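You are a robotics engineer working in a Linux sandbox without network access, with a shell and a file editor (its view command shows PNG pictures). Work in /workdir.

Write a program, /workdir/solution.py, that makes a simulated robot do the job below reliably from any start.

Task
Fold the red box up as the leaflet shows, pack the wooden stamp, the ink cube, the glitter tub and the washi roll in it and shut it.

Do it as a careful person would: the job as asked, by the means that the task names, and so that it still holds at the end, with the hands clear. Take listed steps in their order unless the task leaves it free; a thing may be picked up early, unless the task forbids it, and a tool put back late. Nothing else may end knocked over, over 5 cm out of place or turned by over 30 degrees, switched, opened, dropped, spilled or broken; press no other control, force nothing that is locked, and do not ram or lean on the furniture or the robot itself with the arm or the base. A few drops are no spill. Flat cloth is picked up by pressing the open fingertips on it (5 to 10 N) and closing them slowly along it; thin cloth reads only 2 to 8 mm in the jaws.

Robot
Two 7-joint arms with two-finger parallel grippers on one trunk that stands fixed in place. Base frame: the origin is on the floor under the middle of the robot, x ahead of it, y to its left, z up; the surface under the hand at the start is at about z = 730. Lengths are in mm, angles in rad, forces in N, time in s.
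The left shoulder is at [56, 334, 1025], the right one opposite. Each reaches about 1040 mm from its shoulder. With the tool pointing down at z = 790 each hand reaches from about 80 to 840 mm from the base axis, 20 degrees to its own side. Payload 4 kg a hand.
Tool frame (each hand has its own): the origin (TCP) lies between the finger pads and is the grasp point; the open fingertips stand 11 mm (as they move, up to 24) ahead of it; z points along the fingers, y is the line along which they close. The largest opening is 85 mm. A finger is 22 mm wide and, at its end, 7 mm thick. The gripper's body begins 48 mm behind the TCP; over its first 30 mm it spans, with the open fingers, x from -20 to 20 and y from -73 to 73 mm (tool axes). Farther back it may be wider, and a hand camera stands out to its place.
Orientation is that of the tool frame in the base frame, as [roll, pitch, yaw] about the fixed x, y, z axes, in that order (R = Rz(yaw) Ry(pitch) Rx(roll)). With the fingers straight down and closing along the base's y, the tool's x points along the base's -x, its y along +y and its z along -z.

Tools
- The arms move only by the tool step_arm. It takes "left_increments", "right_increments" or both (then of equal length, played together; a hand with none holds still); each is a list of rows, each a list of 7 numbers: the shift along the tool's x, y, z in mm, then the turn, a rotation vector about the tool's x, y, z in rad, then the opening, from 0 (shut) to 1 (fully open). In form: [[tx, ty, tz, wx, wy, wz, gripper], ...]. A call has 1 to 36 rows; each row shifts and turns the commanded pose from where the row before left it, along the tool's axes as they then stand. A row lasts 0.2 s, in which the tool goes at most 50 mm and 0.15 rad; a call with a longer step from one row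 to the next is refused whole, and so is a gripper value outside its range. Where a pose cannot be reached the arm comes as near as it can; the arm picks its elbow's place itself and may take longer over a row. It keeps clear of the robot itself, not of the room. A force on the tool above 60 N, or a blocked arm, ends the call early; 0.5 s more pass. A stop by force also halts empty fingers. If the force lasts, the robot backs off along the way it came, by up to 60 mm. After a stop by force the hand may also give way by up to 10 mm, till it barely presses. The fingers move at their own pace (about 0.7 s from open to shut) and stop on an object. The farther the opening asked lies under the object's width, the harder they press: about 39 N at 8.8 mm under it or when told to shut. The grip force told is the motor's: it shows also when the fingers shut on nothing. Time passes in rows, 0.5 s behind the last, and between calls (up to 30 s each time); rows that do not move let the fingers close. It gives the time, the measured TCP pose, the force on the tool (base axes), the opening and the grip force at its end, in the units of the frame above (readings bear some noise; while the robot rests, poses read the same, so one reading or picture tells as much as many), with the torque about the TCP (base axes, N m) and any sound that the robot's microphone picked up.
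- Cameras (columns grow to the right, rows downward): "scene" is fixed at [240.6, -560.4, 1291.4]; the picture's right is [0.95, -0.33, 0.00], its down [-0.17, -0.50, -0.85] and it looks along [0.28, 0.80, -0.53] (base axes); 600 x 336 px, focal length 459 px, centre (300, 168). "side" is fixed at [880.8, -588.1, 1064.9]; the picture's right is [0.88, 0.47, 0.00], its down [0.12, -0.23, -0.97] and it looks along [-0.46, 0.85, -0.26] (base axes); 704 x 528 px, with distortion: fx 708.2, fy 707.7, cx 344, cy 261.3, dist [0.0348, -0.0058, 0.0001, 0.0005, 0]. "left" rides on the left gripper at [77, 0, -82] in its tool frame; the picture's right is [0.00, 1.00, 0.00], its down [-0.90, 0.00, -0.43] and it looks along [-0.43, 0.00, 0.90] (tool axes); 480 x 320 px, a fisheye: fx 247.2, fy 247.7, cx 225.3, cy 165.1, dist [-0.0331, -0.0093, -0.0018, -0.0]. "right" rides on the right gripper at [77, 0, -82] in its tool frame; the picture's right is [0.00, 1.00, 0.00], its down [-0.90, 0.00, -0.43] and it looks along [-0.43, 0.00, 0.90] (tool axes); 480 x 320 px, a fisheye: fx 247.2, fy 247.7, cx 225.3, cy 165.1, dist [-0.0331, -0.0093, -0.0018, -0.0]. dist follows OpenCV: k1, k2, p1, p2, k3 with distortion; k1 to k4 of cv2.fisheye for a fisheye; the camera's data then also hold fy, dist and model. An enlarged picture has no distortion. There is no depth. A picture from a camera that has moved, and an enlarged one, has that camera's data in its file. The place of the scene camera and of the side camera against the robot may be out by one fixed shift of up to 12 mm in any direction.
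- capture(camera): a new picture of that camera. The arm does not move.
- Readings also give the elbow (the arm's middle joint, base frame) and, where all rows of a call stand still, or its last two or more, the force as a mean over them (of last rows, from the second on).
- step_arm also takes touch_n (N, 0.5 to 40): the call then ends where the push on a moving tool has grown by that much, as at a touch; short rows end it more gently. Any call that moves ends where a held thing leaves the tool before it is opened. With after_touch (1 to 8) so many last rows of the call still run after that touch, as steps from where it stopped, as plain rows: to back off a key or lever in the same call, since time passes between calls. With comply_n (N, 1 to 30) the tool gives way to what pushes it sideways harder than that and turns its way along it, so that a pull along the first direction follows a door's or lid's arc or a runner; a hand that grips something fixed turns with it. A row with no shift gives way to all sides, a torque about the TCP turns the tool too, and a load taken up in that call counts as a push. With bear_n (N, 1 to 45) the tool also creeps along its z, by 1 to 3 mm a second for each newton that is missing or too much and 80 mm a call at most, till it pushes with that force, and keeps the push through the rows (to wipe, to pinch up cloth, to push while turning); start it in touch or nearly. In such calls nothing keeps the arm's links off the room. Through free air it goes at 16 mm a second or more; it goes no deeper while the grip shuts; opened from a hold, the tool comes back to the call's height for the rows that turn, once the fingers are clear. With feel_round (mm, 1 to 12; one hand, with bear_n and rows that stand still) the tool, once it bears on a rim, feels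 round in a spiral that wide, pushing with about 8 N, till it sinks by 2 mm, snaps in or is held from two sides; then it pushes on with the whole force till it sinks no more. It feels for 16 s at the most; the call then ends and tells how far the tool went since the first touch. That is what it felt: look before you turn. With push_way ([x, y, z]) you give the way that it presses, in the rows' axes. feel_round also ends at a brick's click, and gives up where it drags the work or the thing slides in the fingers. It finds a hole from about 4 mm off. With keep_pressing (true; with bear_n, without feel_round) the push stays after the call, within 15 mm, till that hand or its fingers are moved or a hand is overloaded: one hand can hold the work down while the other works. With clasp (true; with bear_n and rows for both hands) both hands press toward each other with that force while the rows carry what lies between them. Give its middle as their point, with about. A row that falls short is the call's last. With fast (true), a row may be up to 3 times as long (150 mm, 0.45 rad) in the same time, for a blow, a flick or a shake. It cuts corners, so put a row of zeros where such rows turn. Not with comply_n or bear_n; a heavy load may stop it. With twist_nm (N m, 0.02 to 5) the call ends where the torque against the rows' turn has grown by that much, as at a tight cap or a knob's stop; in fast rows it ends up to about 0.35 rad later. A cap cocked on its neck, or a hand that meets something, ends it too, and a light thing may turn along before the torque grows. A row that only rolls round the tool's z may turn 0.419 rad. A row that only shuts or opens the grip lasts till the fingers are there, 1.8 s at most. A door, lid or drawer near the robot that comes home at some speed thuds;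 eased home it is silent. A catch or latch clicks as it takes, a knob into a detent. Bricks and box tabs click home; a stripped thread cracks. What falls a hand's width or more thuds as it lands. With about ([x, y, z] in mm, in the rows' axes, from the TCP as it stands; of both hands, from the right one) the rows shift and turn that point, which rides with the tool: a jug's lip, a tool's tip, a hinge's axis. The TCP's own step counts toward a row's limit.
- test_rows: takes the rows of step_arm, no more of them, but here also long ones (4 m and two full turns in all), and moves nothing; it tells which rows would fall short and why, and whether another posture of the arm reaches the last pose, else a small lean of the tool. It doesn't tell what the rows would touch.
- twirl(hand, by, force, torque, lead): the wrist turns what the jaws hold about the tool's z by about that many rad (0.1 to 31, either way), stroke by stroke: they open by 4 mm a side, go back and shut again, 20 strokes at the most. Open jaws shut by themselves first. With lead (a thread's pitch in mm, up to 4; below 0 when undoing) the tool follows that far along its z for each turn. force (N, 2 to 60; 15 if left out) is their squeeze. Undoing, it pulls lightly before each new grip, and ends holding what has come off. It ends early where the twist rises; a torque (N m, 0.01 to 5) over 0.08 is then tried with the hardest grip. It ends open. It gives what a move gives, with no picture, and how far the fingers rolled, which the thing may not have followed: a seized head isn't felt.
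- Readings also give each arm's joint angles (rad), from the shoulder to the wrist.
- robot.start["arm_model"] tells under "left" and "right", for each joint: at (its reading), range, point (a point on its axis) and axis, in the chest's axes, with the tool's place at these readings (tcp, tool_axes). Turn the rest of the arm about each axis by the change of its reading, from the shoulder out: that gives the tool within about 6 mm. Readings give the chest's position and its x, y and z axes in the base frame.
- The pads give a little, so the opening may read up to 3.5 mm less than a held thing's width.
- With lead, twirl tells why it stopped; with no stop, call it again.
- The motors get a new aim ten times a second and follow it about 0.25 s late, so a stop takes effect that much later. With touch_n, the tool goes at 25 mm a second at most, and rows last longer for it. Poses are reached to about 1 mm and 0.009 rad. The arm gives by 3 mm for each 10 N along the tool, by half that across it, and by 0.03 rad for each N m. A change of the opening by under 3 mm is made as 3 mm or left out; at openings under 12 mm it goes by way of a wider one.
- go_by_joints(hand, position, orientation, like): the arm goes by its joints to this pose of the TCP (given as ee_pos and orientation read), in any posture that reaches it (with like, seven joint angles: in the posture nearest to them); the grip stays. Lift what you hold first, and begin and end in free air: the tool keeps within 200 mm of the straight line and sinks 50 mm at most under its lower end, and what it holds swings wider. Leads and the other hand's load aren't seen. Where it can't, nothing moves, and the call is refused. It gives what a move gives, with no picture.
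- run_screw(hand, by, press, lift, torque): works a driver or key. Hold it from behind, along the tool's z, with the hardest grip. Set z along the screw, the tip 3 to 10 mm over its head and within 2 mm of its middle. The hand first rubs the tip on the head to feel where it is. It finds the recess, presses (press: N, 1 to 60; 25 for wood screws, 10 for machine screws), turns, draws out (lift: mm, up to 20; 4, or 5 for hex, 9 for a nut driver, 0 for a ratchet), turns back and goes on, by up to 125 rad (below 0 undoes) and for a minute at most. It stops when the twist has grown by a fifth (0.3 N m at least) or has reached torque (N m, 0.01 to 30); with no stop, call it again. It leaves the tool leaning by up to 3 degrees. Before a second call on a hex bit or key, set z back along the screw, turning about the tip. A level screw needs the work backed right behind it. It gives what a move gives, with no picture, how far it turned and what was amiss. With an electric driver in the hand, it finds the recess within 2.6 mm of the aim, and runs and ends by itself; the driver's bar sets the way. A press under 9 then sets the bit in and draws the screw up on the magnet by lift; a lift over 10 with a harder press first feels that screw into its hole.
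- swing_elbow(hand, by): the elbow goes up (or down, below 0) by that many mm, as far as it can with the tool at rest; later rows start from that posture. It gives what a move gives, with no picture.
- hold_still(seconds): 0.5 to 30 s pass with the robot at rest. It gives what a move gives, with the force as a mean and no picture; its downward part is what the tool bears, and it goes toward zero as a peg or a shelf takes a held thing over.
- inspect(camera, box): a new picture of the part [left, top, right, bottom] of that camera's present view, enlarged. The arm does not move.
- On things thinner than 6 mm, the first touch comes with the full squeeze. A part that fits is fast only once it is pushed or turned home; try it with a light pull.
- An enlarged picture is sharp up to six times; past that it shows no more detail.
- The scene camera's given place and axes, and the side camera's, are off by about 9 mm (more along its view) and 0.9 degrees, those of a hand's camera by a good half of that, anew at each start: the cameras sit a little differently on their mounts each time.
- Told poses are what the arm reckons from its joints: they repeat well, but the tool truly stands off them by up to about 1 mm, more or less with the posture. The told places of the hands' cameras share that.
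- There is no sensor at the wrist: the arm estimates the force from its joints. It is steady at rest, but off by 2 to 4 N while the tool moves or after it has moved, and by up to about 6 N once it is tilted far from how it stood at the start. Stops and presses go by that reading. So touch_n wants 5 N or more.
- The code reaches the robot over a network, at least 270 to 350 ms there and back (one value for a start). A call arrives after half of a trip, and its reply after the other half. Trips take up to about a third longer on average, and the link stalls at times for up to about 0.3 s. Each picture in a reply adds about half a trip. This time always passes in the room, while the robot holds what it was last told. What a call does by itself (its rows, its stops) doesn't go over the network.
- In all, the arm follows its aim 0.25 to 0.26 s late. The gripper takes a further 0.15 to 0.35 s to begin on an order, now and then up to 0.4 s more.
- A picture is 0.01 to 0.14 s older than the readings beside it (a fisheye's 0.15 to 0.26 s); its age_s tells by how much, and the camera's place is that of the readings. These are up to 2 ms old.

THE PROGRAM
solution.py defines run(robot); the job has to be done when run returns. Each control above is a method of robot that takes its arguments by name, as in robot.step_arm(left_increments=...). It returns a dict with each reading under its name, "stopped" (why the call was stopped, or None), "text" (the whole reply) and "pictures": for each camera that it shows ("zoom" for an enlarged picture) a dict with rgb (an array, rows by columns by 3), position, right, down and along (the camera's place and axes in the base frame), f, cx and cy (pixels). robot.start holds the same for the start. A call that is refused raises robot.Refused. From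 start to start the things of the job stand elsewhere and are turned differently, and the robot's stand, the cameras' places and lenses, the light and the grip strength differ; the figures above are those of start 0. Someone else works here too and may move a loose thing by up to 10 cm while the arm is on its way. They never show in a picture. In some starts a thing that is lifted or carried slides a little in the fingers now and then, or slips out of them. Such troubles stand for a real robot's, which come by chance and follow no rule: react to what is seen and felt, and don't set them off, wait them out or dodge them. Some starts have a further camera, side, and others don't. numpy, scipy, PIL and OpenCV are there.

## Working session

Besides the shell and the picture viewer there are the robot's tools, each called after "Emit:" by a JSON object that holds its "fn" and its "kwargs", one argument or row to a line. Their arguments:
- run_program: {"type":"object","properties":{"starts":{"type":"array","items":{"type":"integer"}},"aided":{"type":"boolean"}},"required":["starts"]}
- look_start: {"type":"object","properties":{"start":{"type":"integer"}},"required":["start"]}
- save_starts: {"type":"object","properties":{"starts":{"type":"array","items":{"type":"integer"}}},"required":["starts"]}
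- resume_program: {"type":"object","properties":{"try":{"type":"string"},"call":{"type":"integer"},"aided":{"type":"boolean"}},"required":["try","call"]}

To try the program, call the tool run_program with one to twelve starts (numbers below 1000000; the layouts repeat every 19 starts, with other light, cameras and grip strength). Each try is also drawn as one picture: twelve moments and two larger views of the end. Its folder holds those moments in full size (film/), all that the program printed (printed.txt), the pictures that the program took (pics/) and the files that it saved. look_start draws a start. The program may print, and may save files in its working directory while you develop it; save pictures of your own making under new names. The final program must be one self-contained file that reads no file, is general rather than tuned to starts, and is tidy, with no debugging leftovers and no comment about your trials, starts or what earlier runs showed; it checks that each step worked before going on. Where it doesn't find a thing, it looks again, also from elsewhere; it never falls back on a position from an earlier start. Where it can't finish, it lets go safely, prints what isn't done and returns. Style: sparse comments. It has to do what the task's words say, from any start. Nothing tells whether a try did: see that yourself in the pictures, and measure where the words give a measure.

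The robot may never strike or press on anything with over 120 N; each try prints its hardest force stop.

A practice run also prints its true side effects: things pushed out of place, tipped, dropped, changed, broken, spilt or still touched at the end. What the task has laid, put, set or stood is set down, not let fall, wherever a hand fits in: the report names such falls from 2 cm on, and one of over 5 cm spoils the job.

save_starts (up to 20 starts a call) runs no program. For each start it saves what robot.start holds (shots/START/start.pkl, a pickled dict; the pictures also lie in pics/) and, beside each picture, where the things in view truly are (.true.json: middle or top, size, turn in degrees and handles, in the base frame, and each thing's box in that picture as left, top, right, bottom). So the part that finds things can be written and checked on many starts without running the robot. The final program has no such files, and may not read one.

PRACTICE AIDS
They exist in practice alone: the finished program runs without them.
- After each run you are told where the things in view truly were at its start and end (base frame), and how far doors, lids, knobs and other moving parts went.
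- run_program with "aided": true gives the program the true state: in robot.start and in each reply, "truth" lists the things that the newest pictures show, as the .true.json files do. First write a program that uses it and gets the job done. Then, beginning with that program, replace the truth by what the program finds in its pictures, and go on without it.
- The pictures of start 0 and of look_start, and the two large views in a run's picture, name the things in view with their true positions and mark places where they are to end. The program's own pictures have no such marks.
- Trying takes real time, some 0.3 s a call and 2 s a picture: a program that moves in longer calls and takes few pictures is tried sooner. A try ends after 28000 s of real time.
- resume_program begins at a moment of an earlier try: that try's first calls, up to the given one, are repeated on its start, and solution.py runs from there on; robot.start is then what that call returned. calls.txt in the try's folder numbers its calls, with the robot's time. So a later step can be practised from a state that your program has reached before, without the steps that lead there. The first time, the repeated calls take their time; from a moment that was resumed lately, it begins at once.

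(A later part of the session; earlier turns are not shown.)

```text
truly, at the start (base frame, mm): red box middle [473.0, 32.0, 732.0], turned 177.0 degrees; wooden stamp middle [677.0, -115.0, 740.0], turned 57.0 degrees; red box inside top [473.0, 30.0, 733.0], turned 177.0 degrees; ink cube middle [658.0, 8.0, 739.0], turned -166.0 degrees; glitter tub middle [653.0, 254.0, 741.0], turned 74.0 degrees; washi roll middle [725.0, 47.0, 740.0], turned 58.0 degrees; red box left lid wing middle [558.0, -162.0, 731.0], turned to 0.0 degrees (shut 90.0, open 0.0); red box lid middle [463.0, -154.0, 731.0], turned to 0.1 degrees (shut 90.0, open 0.0); red box lid flap middle [459.0, -240.0, 731.0], turned to -0.0 degrees (shut 90.0, open 0.0); red box inner wall middle [480.0, 182.0, 732.0], turned to 0.0 degrees (shut 90.0, open 0.0); red box wall top middle [479.0, 155.0, 732.0], turned to 0.0 degrees (shut 90.0, open 0.0); red box back wall middle [468.0, -64.0, 732.0], turned to -0.1 degrees (shut 90.0, open 0.0); red box left back ear middle [573.0, -69.0, 732.0], turned to -0.0 degrees (shut 90.0, open 0.0); red box right lid wing middle [368.0, -153.0, 731.0], turned to 0.0 degrees (shut 90.0, open 0.0); red box left front ear middle [583.0, 124.0, 732.0], turned to -0.0 degrees (shut 90.0, open 0.0); red box front wall middle [477.0, 127.0, 732.0], turned to -0.0 degrees (shut 90.0, open 0.0)
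truly, at the end (base frame, mm): red box middle [488.0, -49.0, 731.0], turned -179.0 degrees; wooden stamp middle [456.0, -84.0, 743.0], turned 1.0 degrees; red box inside top [488.0, -51.0, 733.0], turned -179.0 degrees; ink cube middle [522.0, -80.0, 742.0], turned -90.0 degrees; glitter tub middle [520.0, -22.0, 744.0], turned 127.0 degrees; washi roll middle [456.0, -24.0, 743.0], turned 141.0 degrees; red box wall top middle [486.0, 19.0, 780.0], turned to 88.7 degrees (shut 90.0, open 0.0); red box left back ear middle [544.0, -117.0, 756.0], turned to 89.4 degrees (shut 90.0, open 0.0); red box back wall middle [489.0, -122.0, 756.0], turned to 87.4 degrees (shut 90.0, open 0.0); red box front wall middle [486.0, 23.0, 756.0], turned to 89.4 degrees (shut 90.0, open 0.0); red box lid flap middle [486.0, 11.0, 759.0], turned to 86.6 degrees (shut 90.0, open 0.0); red box inner wall middle [486.0, 15.0, 756.0], turned to 90.5 degrees (shut 90.0, open 0.0); red box left front ear middle [539.0, 20.0, 756.0], turned to 89.6 degrees (shut 90.0, open 0.0); red box right front ear middle [434.0, 18.0, 756.0], turned to 89.6 degrees (shut 90.0, open 0.0); red box lid middle [488.0, -56.0, 779.0], turned to 93.1 degrees (shut 90.0, open 0.0); red box right back ear middle [434.0, -119.0, 756.0], turned to 89.4 degrees (shut 90.0, open 0.0)
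truly, parts that move: red box left lid wing turns from 90 (shut) to 0 (open) degrees: 0 at the start, 0 to 154.5 on the way, 91.8 at the end; red box lid turns from 90 (shut) to 0 (open) degrees: 0.1 at the start, -0 to 93.4 on the way, 93.1 at the end; red box lid flap turns from 90 (shut) to 0 (open) degrees: -0 at the start, -0 to 126.8 on the way, 86.6 at the end; red box inner wall turns from 90 (shut) to 0 (open) degrees: 0 at the start, 0 to 126.8 on the way, 90.5 at the end; red box wall top turns from 90 (shut) to 0 (open) degrees: 0 at the start, 0 to 90.6 on the way, 88.7 at the end; red box back wall turns from 90 (shut) to 0 (open) degrees: -0.1 at the start, -0.7 to 90.5 on the way, 87.4 at the end; red box left back ear turns from 90 (shut) to 0 (open) degrees: -0 at the start, -26 to 149.3 on the way, 89.4 at the end; red box right lid wing turns from 90 (shut) to 0 (open) degrees: 0 at the start, 0 to 153 on the way, 91 at the end

== find_all t=0 <5 box(472,32,176) sup0.97/1149> 
== prepare t=26 | drag r 272.0 90.0 [468,-45,180] <9 box(468,-49,180)> <17 sup0.98/1719> 
== fold_sides t=131 | pry -4.5 8.1 S+=87 FE+=-13 BE+=-13 <23 S+~85 FE+~-14 BE+~-12 box(478,-53,180)> | pry -0.6 9.6 S-=86 BE-=-12 FE-=-12 <27 S-~86 FE-~-11 BE-~-11> 
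== fold_ears t=214 S+=83 BE+=91 <33 BE+~92> S-=81 BE-=89 <35 BE-~91> FE+=89 <41 FE+~90> FE-=88 <43 FE-~87> 
== fold_front t=328 | pry -0.7 10.9 IW=69 <47 WT~32 IW~44> | pinch 16.4 [-46,-65,25] 0 !heard: click, click / stopped in row 7 (left hand): the held thing left the tool; the comm | lock 9.5 2 WT=89 IW=90 FW=89 S+=89 S-=89 <49 FW~89 WT~89 IW~90> 
== fold_back t=428 <55 BW~41 floor~41> 
== fold_lid t=483 BW=41 | pry 0.2 6.2 W+=91 <59 W+~92 box(488,-52,181)> | pry -1.9 7.4 W-=92 <63 W-~92> | pry 0.1 10.5 flap=75 <67 flap~74> <69 sup0.71/179> <71 sup0.73/200> 
== pack t=618 | gripped woo r 52.5 0.0 36 36.0 18.0 !stopped in row 13 (right hand): the force on the tool changed by as much as was asked; the | down 36.0 [1,0,9] | gripped ink l 40.3 0.0 34 34.0 15.6 | down 34.0 [0,0,9] | gripped was l 30 7.0 42 40.3 7.9 | down 40.3 [1,0,9] | gripped gli l 45 0.0 40 40.0 16.0 | down 40.0 [0,0,8] 
== shut_lid t=796 flap=92 L=84 BW=86 <103 BW~84 flap~90 L~86> flap=87 L=93 <105 BW~86 L~93 flap~86> The box is folded, packed and shut.

end t=901

start 42: the program ran to its end; ended at 810 s after 316 calls; force stops 0; side effects: none; picture: runs/061_start42/film.png
truly, at the start (base frame, mm): red box middle [531.0, -52.0, 732.0], turned -147.0 degrees; wooden stamp middle [723.0, 14.0, 740.0], turned 53.0 degrees; red box inside top [532.0, -54.0, 733.0], turned -147.0 degrees; ink cube middle [563.0, 200.0, 739.0], turned 95.0 degrees; glitter tub middle [549.0, 436.0, 741.0], turned 68.0 degrees; washi roll middle [670.0, 266.0, 740.0], turned -32.0 degrees; red box right side middle [442.0, -109.0, 732.0], turned to -0.0 degrees (shut 90.0, open 0.0); red box right front ear middle [390.0, -27.0, 732.0], turned to -0.0 degrees (shut 90.0, open 0.0); red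 box front wall middle [480.0, 29.0, 732.0], turned to -0.0 degrees (shut 90.0, open 0.0); red box right back ear middle [494.0, -189.0, 732.0], turned to -0.0 degrees (shut 90.0, open 0.0); red box wall top middle [465.0, 52.0, 732.0], turned to 0.0 degrees (shut 90.0, open 0.0); red box back wall middle [583.0, -133.0, 732.0], turned to -0.1 degrees (shut 90.0, open 0.0); red box inner wall middle [451.0, 74.0, 732.0], turned to 0.0 degrees (shut 90.0, open 0.0); red box left front ear middle [568.0, 87.0, 732.0], turned to -0.0 degrees (shut 90.0, open 0.0); red box left side middle [620.0, 5.0, 732.0], turned to -0.0 degrees (shut 90.0, open 0.0); red box right lid wing middle [553.0, -263.0, 731.0], turned to 0.0 degrees (shut 90.0, open 0.0)
truly, at the end (base frame, mm): red box middle [529.0, -47.0, 731.0], turned 179.0 degrees; wooden stamp middle [684.0, 15.0, 740.0], turned 79.0 degrees; red box inside top [529.0, -48.0, 733.0], turned 179.0 degrees; ink cube middle [624.0, 185.0, 739.0], turned 101.0 degrees; glitter tub middle [549.0, 436.0, 741.0], turned 68.0 degrees; washi roll middle [670.0, 266.0, 740.0], turned -32.0 degrees; red box left side middle [611.0, -48.0, 756.0], turned to 89.1 degrees (shut 90.0, open 0.0); red box left front ear middle [583.0, 21.0, 756.0], turned to 89.6 degrees (shut 90.0, open 0.0); red box wall top middle [530.0, 22.0, 780.0], turned to 85.8 degrees (shut 90.0, open 0.0); red box inner wall middle [530.0, 18.0, 756.0], turned to 93.4 degrees (shut 90.0, open 0.0); red box front wall middle [531.0, 25.0, 756.0], turned to 89.4 degrees (shut 90.0, open 0.0); red box left back ear middle [583.0, -117.0, 756.0], turned to 87.9 degrees (shut 90.0, open 0.0); box leaflet middle [884.0, 7.0, 863.0], turned -89.0 degrees;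 red box left lid wing middle [604.0, -196.0, 822.0], turned to 91.6 degrees (shut 90.0, open 0.0); red box right front ear middle [478.0, 22.0, 756.0], turned to 89.6 degrees (shut 90.0, open 0.0); red box lid flap middle [527.0, -246.0, 868.0], turned to 74.8 degrees (shut 90.0, open 0.0)
truly, parts that move: red box right side turns from 90 (shut) to 0 (open) degrees: -0 at the start, -0 to 145.9 on the way, 89.1 at the end; red box right front ear turns from 90 (shut) to 0 (open) degrees: -0 at the start, -27.3 to 148.2 on the way, 89.6 at the end; red box front wall turns from 90 (shut) to 0 (open) degrees: -0 at the start, -0 to 90.6 on the way, 89.4 at the end; red box right back ear turns from 90 (shut) to 0 (open) degrees: -0 at the start, -27.3 to 152.8 on the way, 89.6 at the end; red box wall top turns from 90 (shut) to 0 (open) degrees: 0 at the start, 0 to 86.8 on the way, 85.8 at the end; red box back wall turns from 90 (shut) to 0 (open) degrees: -0.1 at the start, -0.8 to 90.6 on the way, 40.9 at the end; red box inner wall turns from 90 (shut) to 0 (open) degrees: 0 at the start, 0 to 125.5 on the way, 93.4 at the end; red box left front ear turns from 90 (shut) to 0 (open) degrees: -0 at the start, -26 to 145.3 on the way, 89.6 at the end

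== find_all t=0 <5 box(531,-51,212) sup0.94/1072> 
== prepare t=40 | park ink cube left [562,201,730] [625,185,730] | gripped ink l 17.9 0.0 34 34.0 17.8 | down 34.0 [0,0,8] | drag r 272.0 -90.0 [500,-45,180] <12 box(529,-51,179)> | drag r 272.0 90.0 [500,-45,180] <16 box(512,-45,179)> <24 sup0.95/1617> 
== fold_sides t=201 | pry -5.7 8.4 S+=87 BE+=-12 FE+=-12 <30 S+~86 FE+~-12 BE+~-11 box(521,-46,178)> | pry -0.4 9.1 S-=86 BE-=-12 FE-=-12 <34 S-~87 FE-~-9 BE-~-10> 
== fold_ears t=284 S+=82 BE+=91 <40 BE+~92> S-=81 BE-=89 <42 BE-~89> FE+=88 <48 FE+~89> S-=84 FE-=86 <50 FE-~87> 
== fold_front t=395 | pry -0.3 11.0 IW=68 <54 WT~29 IW~46> | pinch 14.0 [-47,-67,25] 0 !heard: click, click | lock 9.6 2 WT=81 FE-=90 IW=98 FW=90 S+=89 S-=89 <56 FW~88 WT~89 IW~90> 
== fold_back t=495 WT=86 IW=93 <62 BW~40 floor~40> 
== fold_lid t=546 BW=41 | pry -0.5 6.5 W+=91 <66 W+~92 box(530,-47,180)> | pry -1.7 8.2 W-=92 <70 W-~92> | pry -0.2 10.4 flap=75 <74 flap~74> <76 sup0.74/143> 
== pack t=677 | gripped woo l 340.6 8.1 36 36.0 18.1 !stopped in row 4 (left hand): the held thing left the tool; the commanded pose is now the  | down 31.2 [191,93,58] | gripped woo l 71.0 18.0 46 46.0 18.3 !left hand out of reach, approached as far as the arm can: row 5 (row 5: joint 4 at its end Stopped: a pose was out of reach. Not done: packing the four things; shutting the lid
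!left hand out of reach, approached as far as the arm can: row 3 (row 3: joint 4 at its end The hands could not be drawn clear: a pose was out of reach

end t=810

start 43: the program ran to its end; ended at 989 s after 403 calls; force stops 0; side effects: none; picture: runs/061_start43/film.png
truly, at the start (base frame, mm): red box middle [518.0, 168.0, 731.0], turned 144.0 degrees; wooden stamp middle [642.0, -62.0, 740.0], turned -87.0 degrees; red box inside top [517.0, 167.0, 733.0], turned 144.0 degrees; ink cube middle [730.0, 21.0, 739.0], turned 74.0 degrees; glitter tub middle [730.0, 115.0, 741.0], turned -92.0 degrees; washi roll middle [772.0, 246.0, 740.0], turned 168.0 degrees; red box left lid wing middle [485.0, -41.0, 731.0], turned to 0.0 degrees (shut 90.0, open 0.0); red box right side middle [432.0, 230.0, 731.0], turned to -0.0 degrees (shut 90.0, open 0.0); red box right front ear middle [489.0, 309.0, 731.0], turned to -0.0 degrees (shut 90.0, open 0.0); red box lid flap middle [359.0, -53.0, 731.0], turned to 0.0 degrees (shut 90.0, open 0.0); red box front wall middle [573.0, 246.0, 731.0], turned to -0.0 degrees (shut 90.0, open 0.0); red box left back ear middle [548.0, 29.0, 731.0], turned to 0.0 degrees (shut 90.0, open 0.0); red box wall top middle [589.0, 268.0, 731.0], turned to -0.0 degrees (shut 90.0, open 0.0); red box lid middle [409.0, 17.0, 731.0], turned to -0.0 degrees (shut 90.0, open 0.0); red box inner wall middle [605.0, 290.0, 731.0], turned to 0.0 degrees (shut 90.0, open 0.0); red box right back ear middle [376.0, 152.0, 731.0], turned to 0.0 degrees (shut 90.0, open 0.0)
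truly, at the end (base frame, mm): red box middle [529.0, -45.0, 731.0], turned 180.0 degrees; wooden stamp middle [498.0, -81.0, 743.0], turned 180.0 degrees; red box inside top [529.0, -47.0, 733.0], turned 180.0 degrees; ink cube middle [562.0, -79.0, 742.0], turned 180.0 degrees; glitter tub middle [497.0, -18.0, 744.0], turned 1.0 degrees; washi roll middle [562.0, -17.0, 743.0], turned -109.0 degrees; red box wall top middle [530.0, 24.0, 780.0], turned to 90.3 degrees (shut 90.0, open 0.0); red box left back ear middle [584.0, -114.0, 756.0], turned to 89.4 degrees (shut 90.0, open 0.0); red box back wall middle [529.0, -118.0, 756.0], turned to 87.4 degrees (shut 90.0, open 0.0); red box front wall middle [530.0, 27.0, 756.0], turned to 89.4 degrees (shut 90.0, open 0.0); red box lid flap middle [530.0, 15.0, 760.0], turned to 86.9 degrees (shut 90.0, open 0.0); red box inner wall middle [530.0, 20.0, 756.0], turned to 88.8 degrees (shut 90.0, open 0.0); red box left front ear middle [582.0, 23.0, 756.0], turned to 89.6 degrees (shut 90.0, open 0.0); red box right front ear middle [477.0, 24.0, 756.0], turned to 89.6 degrees (shut 90.0, open 0.0); red box lid middle [529.0, -52.0, 779.0], turned to 92.7 degrees (shut 90.0, open 0.0); red box right back ear middle [475.0, -113.0, 756.0], turned to 89.4 degrees (shut 90.0, open 0.0)
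truly, parts that move: red box left lid wing turns from 90 (shut) to 0 (open) degrees: 0 at the start, 0 to 154.8 on the way, 92 at the end; red box right side turns from 90 (shut) to 0 (open) degrees: -0 at the start, -0 to 145.7 on the way, 89.4 at the end; red box right front ear turns from 90 (shut) to 0 (open) degrees: -0 at the start, -26.9 to 148.2 on the way, 89.6 at the end; red box lid flap turns from 90 (shut) to 0 (open) degrees: 0 at the start, 0 to 125.9 on the way, 86.9 at the end; red box front wall turns from 90 (shut) to 0 (open) degrees: -0 at the start, -0 to 90.6 on the way, 89.4 at the end; red box left back ear turns from 90 (shut) to 0 (open) degrees: 0 at the start, -27.3 to 149.8 on the way, 89.4 at the end; red box wall top turns from 90 (shut) to 0 (open) degrees: -0 at the start, -0 to 92.3 on the way, 90.3 at the end; red box lid turns from 90 (shut) to 0 (open) degrees: -0 at the start, -0 to 92.8 on the way, 92.7 at the end

== find_all t=0 <5 box(517,168,144) sup0.96/1183> 
== prepare t=25 | park wooden stamp right [641,-61,730] [655,-340,730] | gripped woo r 24.9 0.0 36 36.0 18.5 | down 36.0 [0,0,8] | drag l -147.0 90.0 [500,-45,180] <12 box(518,-46,184)> | drag r 272.0 90.0 [500,-45,180] <16 box(509,-45,180)> <24 sup0.93/1581> 
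== fold_sides t=205 | pry -6.5 8.6 S+=86 FE+=-12 BE+=-12 <30 S+~87 FE+~-12 BE+~-11 box(519,-47,179)> | pry -1.3 9.2 S-=87 BE-=-12 FE-=-12 <34 S-~88 FE-~-11 BE-~-11> 
== fold_ears t=289 S+=83 BE+=90 <40 BE+~90> S-=83 BE-=88 <42 BE-~89> FE+=88 <48 FE+~90> FE-=88 <50 FE-~88> 
== fold_front t=403 | pry -0.7 10.9 IW=70 <54 WT~32 IW~43> | pinch 14.1 [-47,-67,27] 0 !heard: click, click / stopped in row 7 (left hand): the held thing left the tool; the comm | lock 9.6 2 WT=91 IW=88 FW=89 S+=90 S-=90 <56 FW~89 WT~89 IW~90> 
== fold_back t=506 <62 BW~39 floor~40> 
== fold_lid t=560 BW=42 | pry -0.9 6.2 W+=90 <66 W+~91 box(529,-47,181)> | pry -4.3 7.4 W-=92 <70 W-~91> | pry 0.2 10.3 flap=74 <74 flap~73 sup0.64/81> <76 sup0.65/144> <78 sup0.56/123> 
== pack t=699 | gripped woo r 23.6 0.0 36 36.0 18.4 | down 36.0 [0,0,9] | gripped ink l 8.0 9.1 34 33.9 18.1 | down 33.9 [0,0,9] | gripped gli l 15 3.2 40 39.9 18.0 | down 39.9 [0,1,9] | gripped was l 15 5.2 42 40.5 8.0 | down 40.5 [0,1,9] 
== shut_lid t=883 flap=92 L=84 BW=86 <110 BW~85 flap~90 L~85 sup0.73/136> flap=87 L=93 <112 BW~98 L~80 flap~72> The box is folded, packed and shut.

end t=988

start 44: the program ran to its end; ended at 1060 s after 436 calls; force stops 0; side effects: none; picture: runs/061_start44/film.png
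truly, at the start (base frame, mm): red box middle [402.0, 251.0, 731.0], turned 143.0 degrees; wooden stamp middle [579.0, 233.0, 742.0], turned 6.0 degrees; red box inside top [400.0, 250.0, 733.0], turned 143.0 degrees; ink cube middle [547.0, 14.0, 739.0], turned -134.0 degrees; glitter tub middle [669.0, 224.0, 741.0], turned -85.0 degrees; washi roll middle [578.0, 97.0, 740.0], turned 107.0 degrees; red box inner wall middle [492.0, 371.0, 731.0], turned to 0.0 degrees (shut 90.0, open 0.0); red box wall top middle [476.0, 350.0, 731.0], turned to 0.0 degrees (shut 90.0, open 0.0); red box front wall middle [459.0, 328.0, 731.0], turned to 0.0 degrees (shut 90.0, open 0.0); red box left front ear middle [544.0, 266.0, 731.0], turned to -0.0 degrees (shut 90.0, open 0.0); red box right front ear middle [376.0, 392.0, 731.0], turned to -0.0 degrees (shut 90.0, open 0.0); red box left side middle [486.0, 188.0, 731.0], turned to -0.0 degrees (shut 90.0, open 0.0); red box right side middle [317.0, 315.0, 731.0], turned to -0.0 degrees (shut 90.0, open 0.0); red box back wall middle [344.0, 175.0, 731.0], turned to -0.0 degrees (shut 90.0, open 0.0); red box left back ear middle [429.0, 112.0, 731.0], turned to 0.0 degrees (shut 90.0, open 0.0); red box right back ear middle [260.0, 239.0, 731.0], turned to 0.0 degrees (shut 90.0, open 0.0)
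truly, at the end (base frame, mm): red box middle [476.0, -46.0, 731.0], turned 180.0 degrees; wooden stamp middle [508.0, -19.0, 743.0], turned 90.0 degrees; red box inside top [476.0, -48.0, 733.0], turned 180.0 degrees; ink cube middle [443.0, -78.0, 742.0], turned -90.0 degrees; glitter tub middle [442.0, -20.0, 744.0], turned -15.0 degrees; washi roll middle [509.0, -78.0, 743.0], turned 176.0 degrees; red box wall top middle [476.0, 22.0, 779.0], turned to 92.1 degrees (shut 90.0, open 0.0); red box left back ear middle [531.0, -115.0, 756.0], turned to 89.4 degrees (shut 90.0, open 0.0); red box back wall middle [476.0, -119.0, 756.0], turned to 87.4 degrees (shut 90.0, open 0.0); red box front wall middle [476.0, 25.0, 756.0], turned to 89.4 degrees (shut 90.0, open 0.0); red box inner wall middle [476.0, 18.0, 756.0], turned to 87.0 degrees (shut 90.0, open 0.0); red box lid flap middle [476.0, 14.0, 758.0], turned to 86.2 degrees (shut 90.0, open 0.0); red box right front ear middle [424.0, 22.0, 756.0], turned to 89.6 degrees (shut 90.0, open 0.0); red box left front ear middle [529.0, 22.0, 756.0], turned to 89.6 degrees (shut 90.0, open 0.0); red box lid middle [476.0, -54.0, 778.0], turned to 93.4 degrees (shut 90.0, open 0.0); red box right back ear middle [422.0, -115.0, 756.0], turned to 89.4 degrees (shut 90.0, open 0.0)
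truly, parts that move: red box inner wall turns from 90 (shut) to 0 (open) degrees: 0 at the start, 0 to 125.8 on the way, 87 at the end; red box wall top turns from 90 (shut) to 0 (open) degrees: 0 at the start, 0 to 94.3 on the way, 92.1 at the end; red box front wall turns from 90 (shut) to 0 (open) degrees: 0 at the start, 0 to 90.6 on the way, 89.4 at the end; red box left front ear turns from 90 (shut) to 0 (open) degrees: -0 at the start, -25.8 to 145.9 on the way, 89.6 at the end; red box right front ear turns from 90 (shut) to 0 (open) degrees: -0 at the start, -27.1 to 146.3 on the way, 89.6 at the end; red box left side turns from 90 (shut) to 0 (open) degrees: -0 at the start, -0 to 145.4 on the way, 89.7 at the end; red box right side turns from 90 (shut) to 0 (open) degrees: -0 at the start, -0 to 145.8 on the way, 89.7 at the end; red box back wall turns from 90 (shut) to 0 (open) degrees: -0 at the start, -0.7 to 90.5 on the way, 87.4 at the end

== find_all t=0 <5 box(401,252,143) sup0.92/643> 
== prepare t=53 | park ink cube left [547,15,730] [660,50,730] | gripped ink l 78.0 0.0 34 34.0 20.8 | down 34.0 [0,0,8] | park washi roll left [578,97,730] [645,140,730] | gripped was l 45 0.0 42 40.3 15.4 | down 40.3 [1,0,8] | park wooden stamp left [577,235,730] [630,305,730] <12 in-ERR9> | gripped woo l 13.7 0.0 46 45.9 20.9 | down 45.9 [0,0,10] | drag l -147.0 90.0 [460,-45,180] <18 box(455,-39,177)> | drag r 272.0 90.0 [460,-45,180] <30 sup0.92/1624> 
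== fold_sides t=284 | pry -5.1 8.0 S+=87 FE+=-12 BE+=-12 <36 S+~87 FE+~-12 BE+~-11 box(468,-47,179)> | pry -1.2 9.5 S-=86 BE-=-12 FE-=-12 <40 S-~88 FE-~-9 BE-~-10> 
== fold_ears t=369 S+=82 BE+=90 <46 BE+~90> S-=82 BE-=90 <48 BE-~90> FE+=87 <54 FE+~88> FE-=87 <56 FE-~85> 
== fold_front t=483 | pry -0.2 10.2 IW=69 <60 WT~25 IW~52> | pinch 9.2 [-47,-69,25] 0 !heard: click, click / stopped in row 7 (left hand): the held thing left the tool; the comm | lock 9.6 2 WT=93 FE-=90 FW=89 IW=86 S+=90 S-=90 FE+=90 <62 FW~89 WT~89 IW~90> 
== fold_back t=588 <68 BW~40 floor~40> 
== fold_lid t=645 BW=42 | pry -0.5 6.3 W+=90 <72 W+~92 box(476,-47,180)> | pry -2.0 7.8 W-=92 <76 W-~92> | pry -0.3 10.0 flap=74 <80 flap~73> <84 sup0.67/137> 
== pack t=781 | gripped ink l 76.1 0.0 34 34.0 20.1 | down 34.0 [0,0,8] | gripped was l 45 0.0 42 40.3 15.1 | down 40.3 [0,-1,8] | gripped gli l 30 0.0 40 39.6 16.6 !stopped in row 13 (left hand): the force on the tool changed by as much as was asked; the  | down 39.6 [1,0,9] | gripped woo l 20.7 0.0 46 46.2 21.2 | down 45.9 [0,-1,9] 
== shut_lid t=954 flap=92 L=84 BW=86 <116 BW~85 flap~86 L~85 sup0.75/138> flap=86 L=93 <118 BW~86 L~94 flap~86> The box is folded, packed and shut.

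end t=1060

start 45: the program ran to its end; ended at 920 s after 368 calls; force stops 0; side effects: none; picture: runs/061_start45/film.png
truly, at the start (base frame, mm): red box middle [435.0, 33.0, 731.0], turned -156.0 degrees; wooden stamp middle [639.0, 170.0, 740.0], turned 112.0 degrees; red box inside top [436.0, 32.0, 733.0], turned -156.0 degrees; ink cube middle [674.0, -20.0, 739.0], turned -72.0 degrees; glitter tub middle [583.0, 362.0, 741.0], turned -161.0 degrees; washi roll middle [593.0, 261.0, 740.0], turned -83.0 degrees; red box back wall middle [474.0, -54.0, 731.0], turned to -0.0 degrees (shut 90.0, open 0.0); red box right back ear middle [377.0, -96.0, 731.0], turned to 0.0 degrees (shut 90.0, open 0.0); red box lid middle [511.0, -137.0, 731.0], turned to -0.0 degrees (shut 90.0, open 0.0); red box left back ear middle [570.0, -11.0, 731.0], turned to 0.0 degrees (shut 90.0, open 0.0); red box right side middle [338.0, -9.0, 731.0], turned to -0.0 degrees (shut 90.0, open 0.0); red box left side middle [531.0, 76.0, 731.0], turned to -0.0 degrees (shut 90.0, open 0.0); red box right lid wing middle [425.0, -178.0, 731.0], turned to 0.0 degrees (shut 90.0, open 0.0); red box left lid wing middle [599.0, -101.0, 731.0], turned to 0.0 degrees (shut 90.0, open 0.0); red box front wall middle [396.0, 121.0, 731.0], turned to -0.0 degrees (shut 90.0, open 0.0); red box left front ear middle [492.0, 165.0, 731.0], turned to -0.0 degrees (shut 90.0, open 0.0)
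truly, at the end (base frame, mm): red box middle [469.0, -43.0, 731.0], turned 178.0 degrees; wooden stamp middle [499.0, -76.0, 743.0], turned 178.0 degrees; red box inside top [469.0, -45.0, 733.0], turned 178.0 degrees; ink cube middle [435.0, -72.0, 742.0], turned 178.0 degrees; glitter tub middle [502.0, -17.0, 744.0], turned -121.0 degrees; washi roll middle [436.0, -13.0, 743.0], turned -33.0 degrees; red box wall top middle [472.0, 25.0, 780.0], turned to 84.9 degrees (shut 90.0, open 0.0); red box left back ear middle [521.0, -114.0, 756.0], turned to 89.4 degrees (shut 90.0, open 0.0); red box back wall middle [466.0, -116.0, 756.0], turned to 87.4 degrees (shut 90.0, open 0.0); red box front wall middle [472.0, 29.0, 756.0], turned to 89.4 degrees (shut 90.0, open 0.0); red box inner wall middle [472.0, 22.0, 756.0], turned to 94.2 degrees (shut 90.0, open 0.0); red box lid flap middle [471.0, 17.0, 758.0], turned to 86.2 degrees (shut 90.0, open 0.0); red box left front ear middle [524.0, 23.0, 756.0], turned to 89.6 degrees (shut 90.0, open 0.0); red box right front ear middle [419.0, 27.0, 756.0], turned to 89.6 degrees (shut 90.0, open 0.0); red box lid middle [469.0, -50.0, 778.0], turned to 93.5 degrees (shut 90.0, open 0.0); red box right back ear middle [411.0, -109.0, 756.0], turned to 89.5 degrees (shut 90.0, open 0.0)
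truly, parts that move: red box back wall turns from 90 (shut) to 0 (open) degrees: -0 at the start, -0.4 to 90.6 on the way, 87.4 at the end; red box right back ear turns from 90 (shut) to 0 (open) degrees: 0 at the start, -27.9 to 152.7 on the way, 89.5 at the end; red box lid turns from 90 (shut) to 0 (open) degrees: -0 at the start, -0 to 93.5 on the way, 93.5 at the end; red box left back ear turns from 90 (shut) to 0 (open) degrees: 0 at the start, -27.6 to 150.9 on the way, 89.4 at the end; red box right side turns from 90 (shut) to 0 (open) degrees: -0 at the start, -0 to 146.4 on the way, 89.4 at the end; red box left side turns from 90 (shut) to 0 (open) degrees: -0 at the start, -0 to 146 on the way, 89.4 at the end; red box right lid wing turns from 90 (shut) to 0 (open) degrees: 0 at the start, 0 to 148.2 on the way, 88.3 at the end; red box left lid wing turns from 90 (shut) to 0 (open) degrees: 0 at the start, 0 to 154.3 on the way, 91.5 at the end

== find_all t=0 <5 box(434,33,203) sup0.96/1131> 
== prepare t=26 | drag l -147.0 90.0 [460,-45,180] <9 box(452,-41,177)> <17 sup0.98/1726> 
== fold_sides t=137 | pry -5.7 7.3 S+=87 FE+=-13 BE+=-13 <23 S+~87 FE+~-12 BE+~-11 box(459,-46,177)> | pry -1.0 9.6 S-=87 BE-=-12 FE-=-12 <27 S-~88 FE-~-11 BE-~-10> 
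== fold_ears t=222 S+=83 BE+=91 <33 BE+~93> S-=82 BE-=89 <35 BE-~90> FE+=89 <41 FE+~90> FE-=87 <43 FE-~87> 
== fold_front t=339 | pry 0.0 10.7 IW=70 <47 WT~15 IW~65> | pinch 9.1 [-47,-70,26] 0 !heard: click, click | lock 9.4 2 WT=81 FE-=90 IW=98 FW=90 S+=89 S-=89 <49 FW~88 WT~89 IW~90> 
== fold_back t=442 WT=85 IW=94 <55 BW~42 floor~42> 
== fold_lid t=495 BW=42 | pry 0.6 6.9 W+=88 <59 W+~90 box(469,-44,178)> | pry -4.0 8.0 W-=92 <63 W-~93> | pry 0.2 10.8 flap=74 <67 flap~73> <69 sup0.72/149> 
== pack t=633 | gripped ink r 8.0 0.4 34 33.9 24.8 | down 33.9 [0,0,9] | gripped woo l 36.6 0.0 36 36.0 23.5 | down 36.0 [0,0,9] | gripped was l 45 0.0 42 40.2 15.6 !stopped in row 13 (left hand): the force on the tool changed by as much as was asked; the  | down 40.2 [0,0,9] | gripped gli l 45 0.0 40 39.5 19.5 | down 39.5 [0,0,9] 
== shut_lid t=815 flap=92 L=84 BW=86 <103 BW~86 flap~90 L~84> flap=86 L=94 <105 BW~99 L~80 flap~72> The box is folded, packed and shut.

end t=920

start 46: the program ran to its end; ended at 989 s after 409 calls; force stops 0; side effects: none; picture: runs/061_start46/film.png
truly, at the start (base frame, mm): red box middle [452.0, 48.0, 731.0], turned -146.0 degrees; wooden stamp middle [612.0, 59.0, 743.0], turned 60.0 degrees; red box inside top [453.0, 46.0, 733.0], turned -146.0 degrees; ink cube middle [654.0, 192.0, 739.0], turned 163.0 degrees; glitter tub middle [700.0, 12.0, 741.0], turned -144.0 degrees; washi roll middle [578.0, 351.0, 740.0], turned -107.0 degrees; red box right back ear middle [418.0, -90.0, 731.0], turned to 0.0 degrees (shut 90.0, open 0.0); red box right lid wing middle [479.0, -162.0, 731.0], turned to 0.0 degrees (shut 90.0, open 0.0); red box back wall middle [506.0, -32.0, 731.0], turned to 0.0 degrees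 (shut 90.0, open 0.0); red box lid middle [556.0, -107.0, 731.0], turned to -0.0 degrees (shut 90.0, open 0.0); red box right side middle [365.0, -11.0, 731.0], turned to 0.0 degrees (shut 90.0, open 0.0); red box left front ear middle [485.0, 187.0, 731.0], turned to 0.0 degrees (shut 90.0, open 0.0); red box lid flap middle [604.0, -178.0, 731.0], turned to -0.0 degrees (shut 90.0, open 0.0); red box left back ear middle [593.0, 28.0, 731.0], turned to -0.0 degrees (shut 90.0, open 0.0); red box left lid wing middle [637.0, -56.0, 731.0], turned to 0.0 degrees (shut 90.0, open 0.0); red box inner wall middle [368.0, 172.0, 732.0], turned to -0.0 degrees (shut 90.0, open 0.0)
truly, at the end (base frame, mm): red box middle [490.0, -45.0, 731.0], turned 178.0 degrees; wooden stamp middle [523.0, -79.0, 743.0], turned 88.0 degrees; red box inside top [490.0, -47.0, 733.0], turned 178.0 degrees; ink cube middle [457.0, -18.0, 742.0], turned 178.0 degrees; glitter tub middle [456.0, -77.0, 744.0], turned -60.0 degrees; washi roll middle [524.0, -20.0, 743.0], turned -66.0 degrees; red box wall top middle [493.0, 23.0, 779.0], turned to 93.6 degrees (shut 90.0, open 0.0); red box left back ear middle [543.0, -116.0, 756.0], turned to 89.4 degrees (shut 90.0, open 0.0); red box back wall middle [488.0, -118.0, 756.0], turned to 87.4 degrees (shut 90.0, open 0.0); red box front wall middle [493.0, 26.0, 756.0], turned to 89.4 degrees (shut 90.0, open 0.0); red box inner wall middle [493.0, 19.0, 755.0], turned to 85.6 degrees (shut 90.0, open 0.0); red box lid flap middle [493.0, 15.0, 758.0], turned to 86.1 degrees (shut 90.0, open 0.0); red box left front ear middle [545.0, 21.0, 756.0], turned to 89.6 degrees (shut 90.0, open 0.0); red box right front ear middle [440.0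, 25.0, 756.0], turned to 89.6 degrees (shut 90.0, open 0.0); red box lid middle [490.0, -52.0, 778.0], turned to 93.6 degrees (shut 90.0, open 0.0); red box right back ear middle [434.0, -112.0, 756.0], turned to 89.4 degrees (shut 90.0, open 0.0)
truly, parts that move: red box right back ear turns from 90 (shut) to 0 (open) degrees: 0 at the start, -26.1 to 150.6 on the way, 89.4 at the end; red box right lid wing turns from 90 (shut) to 0 (open) degrees: 0 at the start, 0 to 152.6 on the way, 90.8 at the end; red box back wall turns from 90 (shut) to 0 (open) degrees: 0 at the start, -1.4 to 90.9 on the way, 87.4 at the end; red box lid turns from 90 (shut) to 0 (open) degrees: -0 at the start, -0 to 93.6 on the way, 93.6 at the end; red box right side turns from 90 (shut) to 0 (open) degrees: 0 at the start, 0 to 145.5 on the way, 89.7 at the end; red box left front ear turns from 90 (shut) to 0 (open) degrees: 0 at the start, -27.5 to 148.7 on the way, 89.6 at the end; red box lid flap turns from 90 (shut) to 0 (open) degrees: -0 at the start, -0 to 126.6 on the way, 86.1 at the end; red box left back ear turns from 90 (shut) to 0 (open) degrees: -0 at the start, -27.5 to 151.5 on the way, 89.4 at the end

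== find_all t=0 <5 box(453,46,213) sup0.90/1125> 
== prepare t=38 | park wooden stamp left [612,59,730] [660,95,730] | gripped woo l 83.1 0.0 46 46.5 18.7 | down 46.0 [1,0,7] | drag r 272.0 90.0 [460,-45,180] <12 box(504,-51,176)> | drag r 272.0 90.0 [460,-45,180] <16 box(476,-45,178)> | drag r 272.0 90.0 [460,-45,180] <28 sup0.91/1526> 
== fold_sides t=219 | pry -4.9 8.4 S+=86 FE+=-12 BE+=-12 <34 S+~86 FE+~-12 BE+~-11> | pry -1.8 9.0 S-=87 BE-=-12 FE-=-12 <38 S-~87 FE-~-12 BE-~-11> 
== fold_ears t=302 S+=83 BE+=90 <44 BE+~93> S-=83 BE-=89 <46 BE-~91> FE+=88 <52 FE+~89 box(482,-44,178)> FE-=88 <54 FE-~89> 
== fold_front t=415 | pry 0.1 10.7 IW=69 <58 WT~21 IW~54> | pinch 9.2 [-46,-68,23] 0 !heard: click, click / stopped in row 7 (left hand): the held thing left the tool; the comm | lock 9.5 2 WT=92 FW=89 IW=88 S+=90 S-=90 <60 FW~89 WT~89 IW~90> 
== fold_back t=516 WT=95 IW=84 <66 BW~39 floor~39 ERR(3,-2,-0.8)> 
== fold_lid t=570 BW=42 | pry -0.3 6.5 W+=91 <70 W+~91 box(489,-48,179)> | pry -0.9 8.3 W-=92 <74 W-~92> | pry -0.0 10.3 flap=75 <78 flap~74> <82 sup0.65/145> 
== pack t=705 | gripped gli l 30 5.8 40 39.5 18.4 | down 39.5 [0,0,9] | gripped woo l 81.7 0.0 46 46.0 18.4 !stopped in row 13 (left hand): the force on the tool changed by as much as was asked; the  | down 46.0 [0,0,9] | gripped ink l 85.3 0.0 34 34.0 18.3 !stopped in row 13 (left hand): the force on the tool changed by as much as was asked; the  | down 34.0 [0,0,9] | gripped was l 45 0.0 42 40.8 12.2 | down 40.8 [0,0,9] 
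== shut_lid t=879 flap=92 L=83 BW=86 <114 BW~85 flap~86 L~84 sup0.68/111> flap=86 L=94 <116 BW~86 L~93 flap~86> The box is folded, packed and shut.

end t=989

start 48: the program ran to its end; ended at 954 s after 412 calls; force stops 0; side effects: none; picture: runs/061_start48/film.png
truly, at the start (base frame, mm): red box middle [444.0, 190.0, 731.0], turned 154.0 degrees; wooden stamp middle [635.0, 19.0, 740.0], turned 39.0 degrees; red box inside top [443.0, 188.0, 733.0], turned 154.0 degrees; ink cube middle [643.0, 189.0, 739.0], turned 10.0 degrees; glitter tub middle [647.0, 335.0, 741.0], turned -128.0 degrees; washi roll middle [556.0, 383.0, 740.0], turned -101.0 degrees; red box inner wall middle [510.0, 325.0, 731.0], turned to 0.0 degrees (shut 90.0, open 0.0); red box wall top middle [498.0, 301.0, 731.0], turned to -0.0 degrees (shut 90.0, open 0.0); red box right front ear middle [392.0, 323.0, 731.0], turned to -0.0 degrees (shut 90.0, open 0.0); red box front wall middle [486.0, 276.0, 731.0], turned to -0.0 degrees (shut 90.0, open 0.0); red box lid middle [363.0, 22.0, 731.0], turned to -0.0 degrees (shut 90.0, open 0.0); red box lid flap middle [325.0, -55.0, 731.0], turned to 0.0 degrees (shut 90.0, open 0.0); red box left lid wing middle [447.0, -22.0, 731.0], turned to 0.0 degrees (shut 90.0, open 0.0); red box right lid wing middle [276.0, 61.0, 731.0], turned to 0.0 degrees (shut 90.0, open 0.0); red box back wall middle [402.0, 104.0, 731.0], turned to -0.0 degrees (shut 90.0, open 0.0); red box left back ear middle [497.0, 58.0, 731.0], turned to 0.0 degrees (shut 90.0, open 0.0)
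truly, at the end (base frame, mm): red box middle [461.0, -47.0, 731.0], turned -178.0 degrees; wooden stamp middle [429.0, -80.0, 743.0], turned 93.0 degrees; red box inside top [461.0, -48.0, 733.0], turned -178.0 degrees; ink cube middle [494.0, -75.0, 742.0], turned 93.0 degrees; glitter tub middle [423.0, -21.0, 753.0], turned -28.0 degrees; washi roll middle [496.0, -19.0, 743.0], turned -59.0 degrees; red box wall top middle [459.0, 22.0, 780.0], turned to 87.3 degrees (shut 90.0, open 0.0); red box left back ear middle [519.0, -113.0, 756.0], turned to 89.4 degrees (shut 90.0, open 0.0); red box back wall middle [464.0, -119.0, 756.0], turned to 87.4 degrees (shut 90.0, open 0.0); red box front wall middle [458.0, 25.0, 756.0], turned to 89.4 degrees (shut 90.0, open 0.0); red box inner wall middle [459.0, 18.0, 756.0], turned to 91.8 degrees (shut 90.0, open 0.0); red box lid flap middle [459.0, 14.0, 759.0], turned to 86.5 degrees (shut 90.0, open 0.0); red box right front ear middle [406.0, 20.0, 756.0], turned to 89.6 degrees (shut 90.0, open 0.0); red box left front ear middle [511.0, 24.0, 756.0], turned to 89.6 degrees (shut 90.0, open 0.0); red box lid middle [462.0, -54.0, 779.0], turned to 93.2 degrees (shut 90.0, open 0.0); red box right back ear middle [409.0, -117.0, 756.0], turned to 89.4 degrees (shut 90.0, open 0.0)
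truly, parts that move: red box inner wall turns from 90 (shut) to 0 (open) degrees: 0 at the start, 0 to 128.8 on the way, 91.8 at the end; red box wall top turns from 90 (shut) to 0 (open) degrees: -0 at the start, -0 to 89 on the way, 87.3 at the end; red box right front ear turns from 90 (shut) to 0 (open) degrees: -0 at the start, -27.9 to 148.1 on the way, 89.6 at the end; red box front wall turns from 90 (shut) to 0 (open) degrees: -0 at the start, -0 to 90.7 on the way, 89.4 at the end; red box lid turns from 90 (shut) to 0 (open) degrees: -0 at the start, -0.1 to 93.4 on the way, 93.2 at the end; red box lid flap turns from 90 (shut) to 0 (open) degrees: 0 at the start, 0 to 127.5 on the way, 86.5 at the end; red box left lid wing turns from 90 (shut) to 0 (open) degrees: 0 at the start, 0 to 155.4 on the way, 92.2 at the end; red box right lid wing turns from 90 (shut) to 0 (open) degrees: 0 at the start, 0 to 150.2 on the way, 89.5 at the end

== find_all t=0 <5 box(444,189,154) sup0.96/1084> 
== prepare t=38 | drag r 272.0 -90.0 [460,-45,180] <9 box(425,-51,184)> | drag r 272.0 90.0 [460,-45,180] <13 box(446,-45,181)> <21 sup0.98/1764> 
== fold_sides t=167 | pry -4.2 8.5 S+=87 FE+=-13 BE+=-13 <27 S+~88 FE+~-12 BE+~-11 box(453,-47,181)> | pry -1.7 9.9 S-=87 BE-=-13 FE-=-13 <31 S-~88 FE-~-11 BE-~-11> 
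== fold_ears t=247 S+=83 BE+=90 <37 BE+~91> S-=82 BE-=90 <39 BE-~91> FE+=88 <45 FE+~88> FE-=88 <47 FE-~88> 
== fold_front t=355 | pry -0.1 10.5 IW=70 <51 WT~32 IW~41> | pinch 9.2 [-46,-69,23] 0 !heard: click, click | lock 9.2 2 WT=81 IW=98 FW=90 S+=89 S-=89 <53 FW~88 WT~89 IW~90> 
== fold_back t=451 WT=88 IW=92 <59 BW~41 floor~41> 
== fold_lid t=502 BW=42 | pry 0.9 6.9 W+=90 <63 W+~90> | pry -1.1 7.4 W-=93 <67 W-~92> <69 box(461,-49,181) sup0.75/117> | pry 1.6 10.3 flap=75 <71 flap~75 sup0.62/85> <73 sup0.69/178> 
== pack t=635 | gripped woo l 67.5 0.0 46 45.9 20.0 | down 45.9 [0,-1,8] | gripped ink l 22.8 0.0 34 34.0 23.0 | down 34.0 [0,0,8] <91 gl-moved73> | gripped gli l 15 0.0 40 39.4 17.4 !stopped in row 12 (left hand): the held thing left the tool; the commanded pose is now the | down 34.7 [194,177,64] <99 gl-moved197> | gripped gli l 45 0.0 40 42.5 33.0 | down 42.5 [0,-1,9] | gripped was l 45 0.0 42 40.5 15.6 | down 40.5 [1,0,8] 
== shut_lid t=854 flap=92 L=82 BW=86 <119 BW~85 flap~72 L~84> flap=86 L=93 <121 BW~86 L~93 flap~86> The box is folded, packed and shut.

end t=954

start 50: the program ran to its end; ended at 1002 s after 422 calls; force stops 0; side effects: none; picture: runs/061_start50/film.png
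truly, at the start (base frame, mm): red box middle [405.0, 77.0, 732.0], turned -169.0 degrees; wooden stamp middle [599.0, -55.0, 740.0], turned 16.0 degrees; red box inside top [405.0, 76.0, 733.0], turned -169.0 degrees; ink cube middle [657.0, 175.0, 739.0], turned 79.0 degrees; glitter tub middle [626.0, 253.0, 741.0], turned 40.0 degrees; washi roll middle [629.0, 62.0, 740.0], turned -57.0 degrees; red box left front ear middle [490.0, 193.0, 732.0], turned to -0.0 degrees (shut 90.0, open 0.0); red box inner wall middle [377.0, 225.0, 732.0], turned to 0.0 degrees (shut 90.0, open 0.0); red box wall top middle [382.0, 198.0, 732.0], turned to 0.0 degrees (shut 90.0, open 0.0); red box front wall middle [387.0, 171.0, 732.0], turned to -0.0 degrees (shut 90.0, open 0.0); red box lid middle [439.0, -106.0, 731.0], turned to 0.1 degrees (shut 90.0, open 0.0); red box lid flap middle [455.0, -190.0, 731.0], turned to -0.0 degrees (shut 90.0, open 0.0); red box left lid wing middle [533.0, -91.0, 731.0], turned to 0.0 degrees (shut 90.0, open 0.0); red box back wall middle [423.0, -17.0, 732.0], turned to -0.1 degrees (shut 90.0, open 0.0); red box right lid wing middle [346.0, -126.0, 731.0], turned to 0.0 degrees (shut 90.0, open 0.0); red box left side middle [509.0, 97.0, 732.0], turned to -0.0 degrees (shut 90.0, open 0.0)
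truly, at the end (base frame, mm): red box middle [473.0, -47.0, 731.0], turned -180.0 degrees; wooden stamp middle [439.0, -80.0, 743.0], turned -90.0 degrees; red box inside top [473.0, -49.0, 733.0], turned -180.0 degrees; ink cube middle [440.0, -22.0, 742.0], turned -180.0 degrees; glitter tub middle [506.0, -20.0, 744.0], turned 93.0 degrees; washi roll middle [507.0, -79.0, 743.0], turned 15.0 degrees; red box wall top middle [472.0, 21.0, 779.0], turned to 90.8 degrees (shut 90.0, open 0.0); red box left back ear middle [528.0, -115.0, 756.0], turned to 89.4 degrees (shut 90.0, open 0.0); red box back wall middle [473.0, -120.0, 756.0], turned to 87.4 degrees (shut 90.0, open 0.0); red box front wall middle [472.0, 25.0, 756.0], turned to 89.4 degrees (shut 90.0, open 0.0); red box lid flap middle [472.0, 13.0, 759.0], turned to 86.7 degrees (shut 90.0, open 0.0); red box inner wall middle [472.0, 18.0, 756.0], turned to 88.4 degrees (shut 90.0, open 0.0); red box left front ear middle [525.0, 22.0, 756.0], turned to 89.6 degrees (shut 90.0, open 0.0); red box right front ear middle [420.0, 21.0, 756.0], turned to 89.6 degrees (shut 90.0, open 0.0); red box lid middle [473.0, -54.0, 779.0], turned to 92.9 degrees (shut 90.0, open 0.0); red box right back ear middle [418.0, -116.0, 756.0], turned to 89.4 degrees (shut 90.0, open 0.0)
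truly, parts that move: red box left front ear turns from 90 (shut) to 0 (open) degrees: -0 at the start, -27.9 to 149 on the way, 89.6 at the end; red box inner wall turns from 90 (shut) to 0 (open) degrees: 0 at the start, 0 to 127.4 on the way, 88.4 at the end; red box wall top turns from 90 (shut) to 0 (open) degrees: 0 at the start, 0 to 92.3 on the way, 90.8 at the end; red box front wall turns from 90 (shut) to 0 (open) degrees: -0 at the start, -0 to 90.6 on the way, 89.4 at the end; red box lid turns from 90 (shut) to 0 (open) degrees: 0.1 at the start, -0 to 93.3 on the way, 92.9 at the end; red box lid flap turns from 90 (shut) to 0 (open) degrees: -0 at the start, -0 to 126.3 on the way, 86.7 at the end; red box left lid wing turns from 90 (shut) to 0 (open) degrees: 0 at the start, 0 to 154.1 on the way, 91.7 at the end; red box back wall turns from 90 (shut) to 0 (open) degrees: -0.1 at the start, -0.5 to 91 on the way, 87.4 at the end

== find_all t=0 <5 box(404,77,190) sup0.97/1071> 
== prepare t=38 | park wooden stamp right [599,-54,730] [660,-115,730] | gripped woo r 9.3 0.0 46 46.1 15.9 | down 46.1 [0,0,8] | park washi roll left [628,61,730] [660,65,730] | gripped was l 45 0.0 42 40.0 6.6 | down 40.0 [0,0,8] | drag l -147.0 90.0 [460,-45,180] <15 box(450,-50,175)> | drag r 272.0 90.0 [460,-45,180] <27 sup0.98/1726> 
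== fold_sides t=241 | pry -6.4 7.8 S+=87 FE+=-13 BE+=-13 <33 S+~87 FE+~-13 BE+~-13 box(463,-48,179)> | pry -1.1 9.4 S-=87 BE-=-13 FE-=-13 <37 S-~87 FE-~-12 BE-~-12> 
== fold_ears t=322 S+=83 BE+=91 <43 BE+~91> S-=81 BE-=90 <45 BE-~90> FE+=89 <51 FE+~90> FE-=89 <53 FE-~88> 
== fold_front t=434 | pry 0.0 10.8 IW=69 <57 WT~22 IW~55> | pinch 9.5 [-45,-66,20] 0 !heard: click, click / stopped in row 7 (left hand): the held thing left the tool; the comm | lock 9.5 2 WT=87 IW=92 FW=89 S+=89 S-=89 <59 FW~89 WT~89 IW~90> 
== fold_back t=534 WT=91 IW=88 <65 BW~43 floor~42> 
== fold_lid t=588 BW=41 | pry -0.6 6.2 W+=90 <69 W+~91 box(472,-48,181)> | pry -1.2 7.8 W-=92 <73 W-~91> | pry 1.6 10.3 flap=75 <77 flap~74 sup0.63/77> <79 NOFIT> <81 sup0.63/146 ERR(-3,3,-0.6)> <83 sup0.65/162 ERR(-4,-0,-0.1)> 
== pack t=726 | gripped woo r 26.2 0.0 46 46.1 15.9 !stopped in row 13 (right hand): the force on the tool changed by as much as was asked; the | down 46.1 [-1,0,9] | gripped was l 45 0.0 42 39.6 7.5 | down 39.6 [1,0,9] | gripped ink l 8.0 0.0 34 34.0 16.1 | down 34.0 [1,0,8] | gripped gli l 45 0.0 40 39.6 16.3 | down 39.6 [0,0,8] 
== shut_lid t=900 flap=92 L=83 BW=86 <115 BW~85 flap~72 L~84> flap=87 L=93 <117 BW~86 L~93 flap~86> The box is folded, packed and shut.

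end t=1002

start 51: the program ran to its end; ended at 952 s after 386 calls; force stops 0; side effects: none; picture: runs/061_start51/film.png
truly, at the start (base frame, mm): red box middle [481.0, 5.0, 731.0], turned 174.0 degrees; wooden stamp middle [637.0, -191.0, 740.0], turned -99.0 degrees; red box inside top [481.0, 3.0, 733.0], turned 174.0 degrees; ink cube middle [667.0, 17.0, 739.0], turned 121.0 degrees; glitter tub middle [490.0, 350.0, 741.0], turned 154.0 degrees; washi roll middle [577.0, 228.0, 740.0], turned 91.0 degrees; red box left back ear middle [576.0, -101.0, 731.0], turned to 0.0 degrees (shut 90.0, open 0.0); red box back wall middle [471.0, -90.0, 731.0], turned to -0.0 degrees (shut 90.0, open 0.0); red box left lid wing middle [555.0, -194.0, 731.0], turned to 0.0 degrees (shut 90.0, open 0.0); red box lid middle [461.0, -180.0, 731.0], turned to -0.0 degrees (shut 90.0, open 0.0); red box inner wall middle [497.0, 154.0, 731.0], turned to 0.0 degrees (shut 90.0, open 0.0); red box left side middle [586.0, -7.0, 731.0], turned to -0.0 degrees (shut 90.0, open 0.0); red box wall top middle [495.0, 127.0, 731.0], turned to -0.0 degrees (shut 90.0, open 0.0); red box right back ear middle [366.0, -78.0, 731.0], turned to 0.0 degrees (shut 90.0, open 0.0); red box lid flap middle [452.0, -266.0, 731.0], turned to 0.0 degrees (shut 90.0, open 0.0); red box right lid wing middle [366.0, -173.0, 731.0], turned to 0.0 degrees (shut 90.0, open 0.0)
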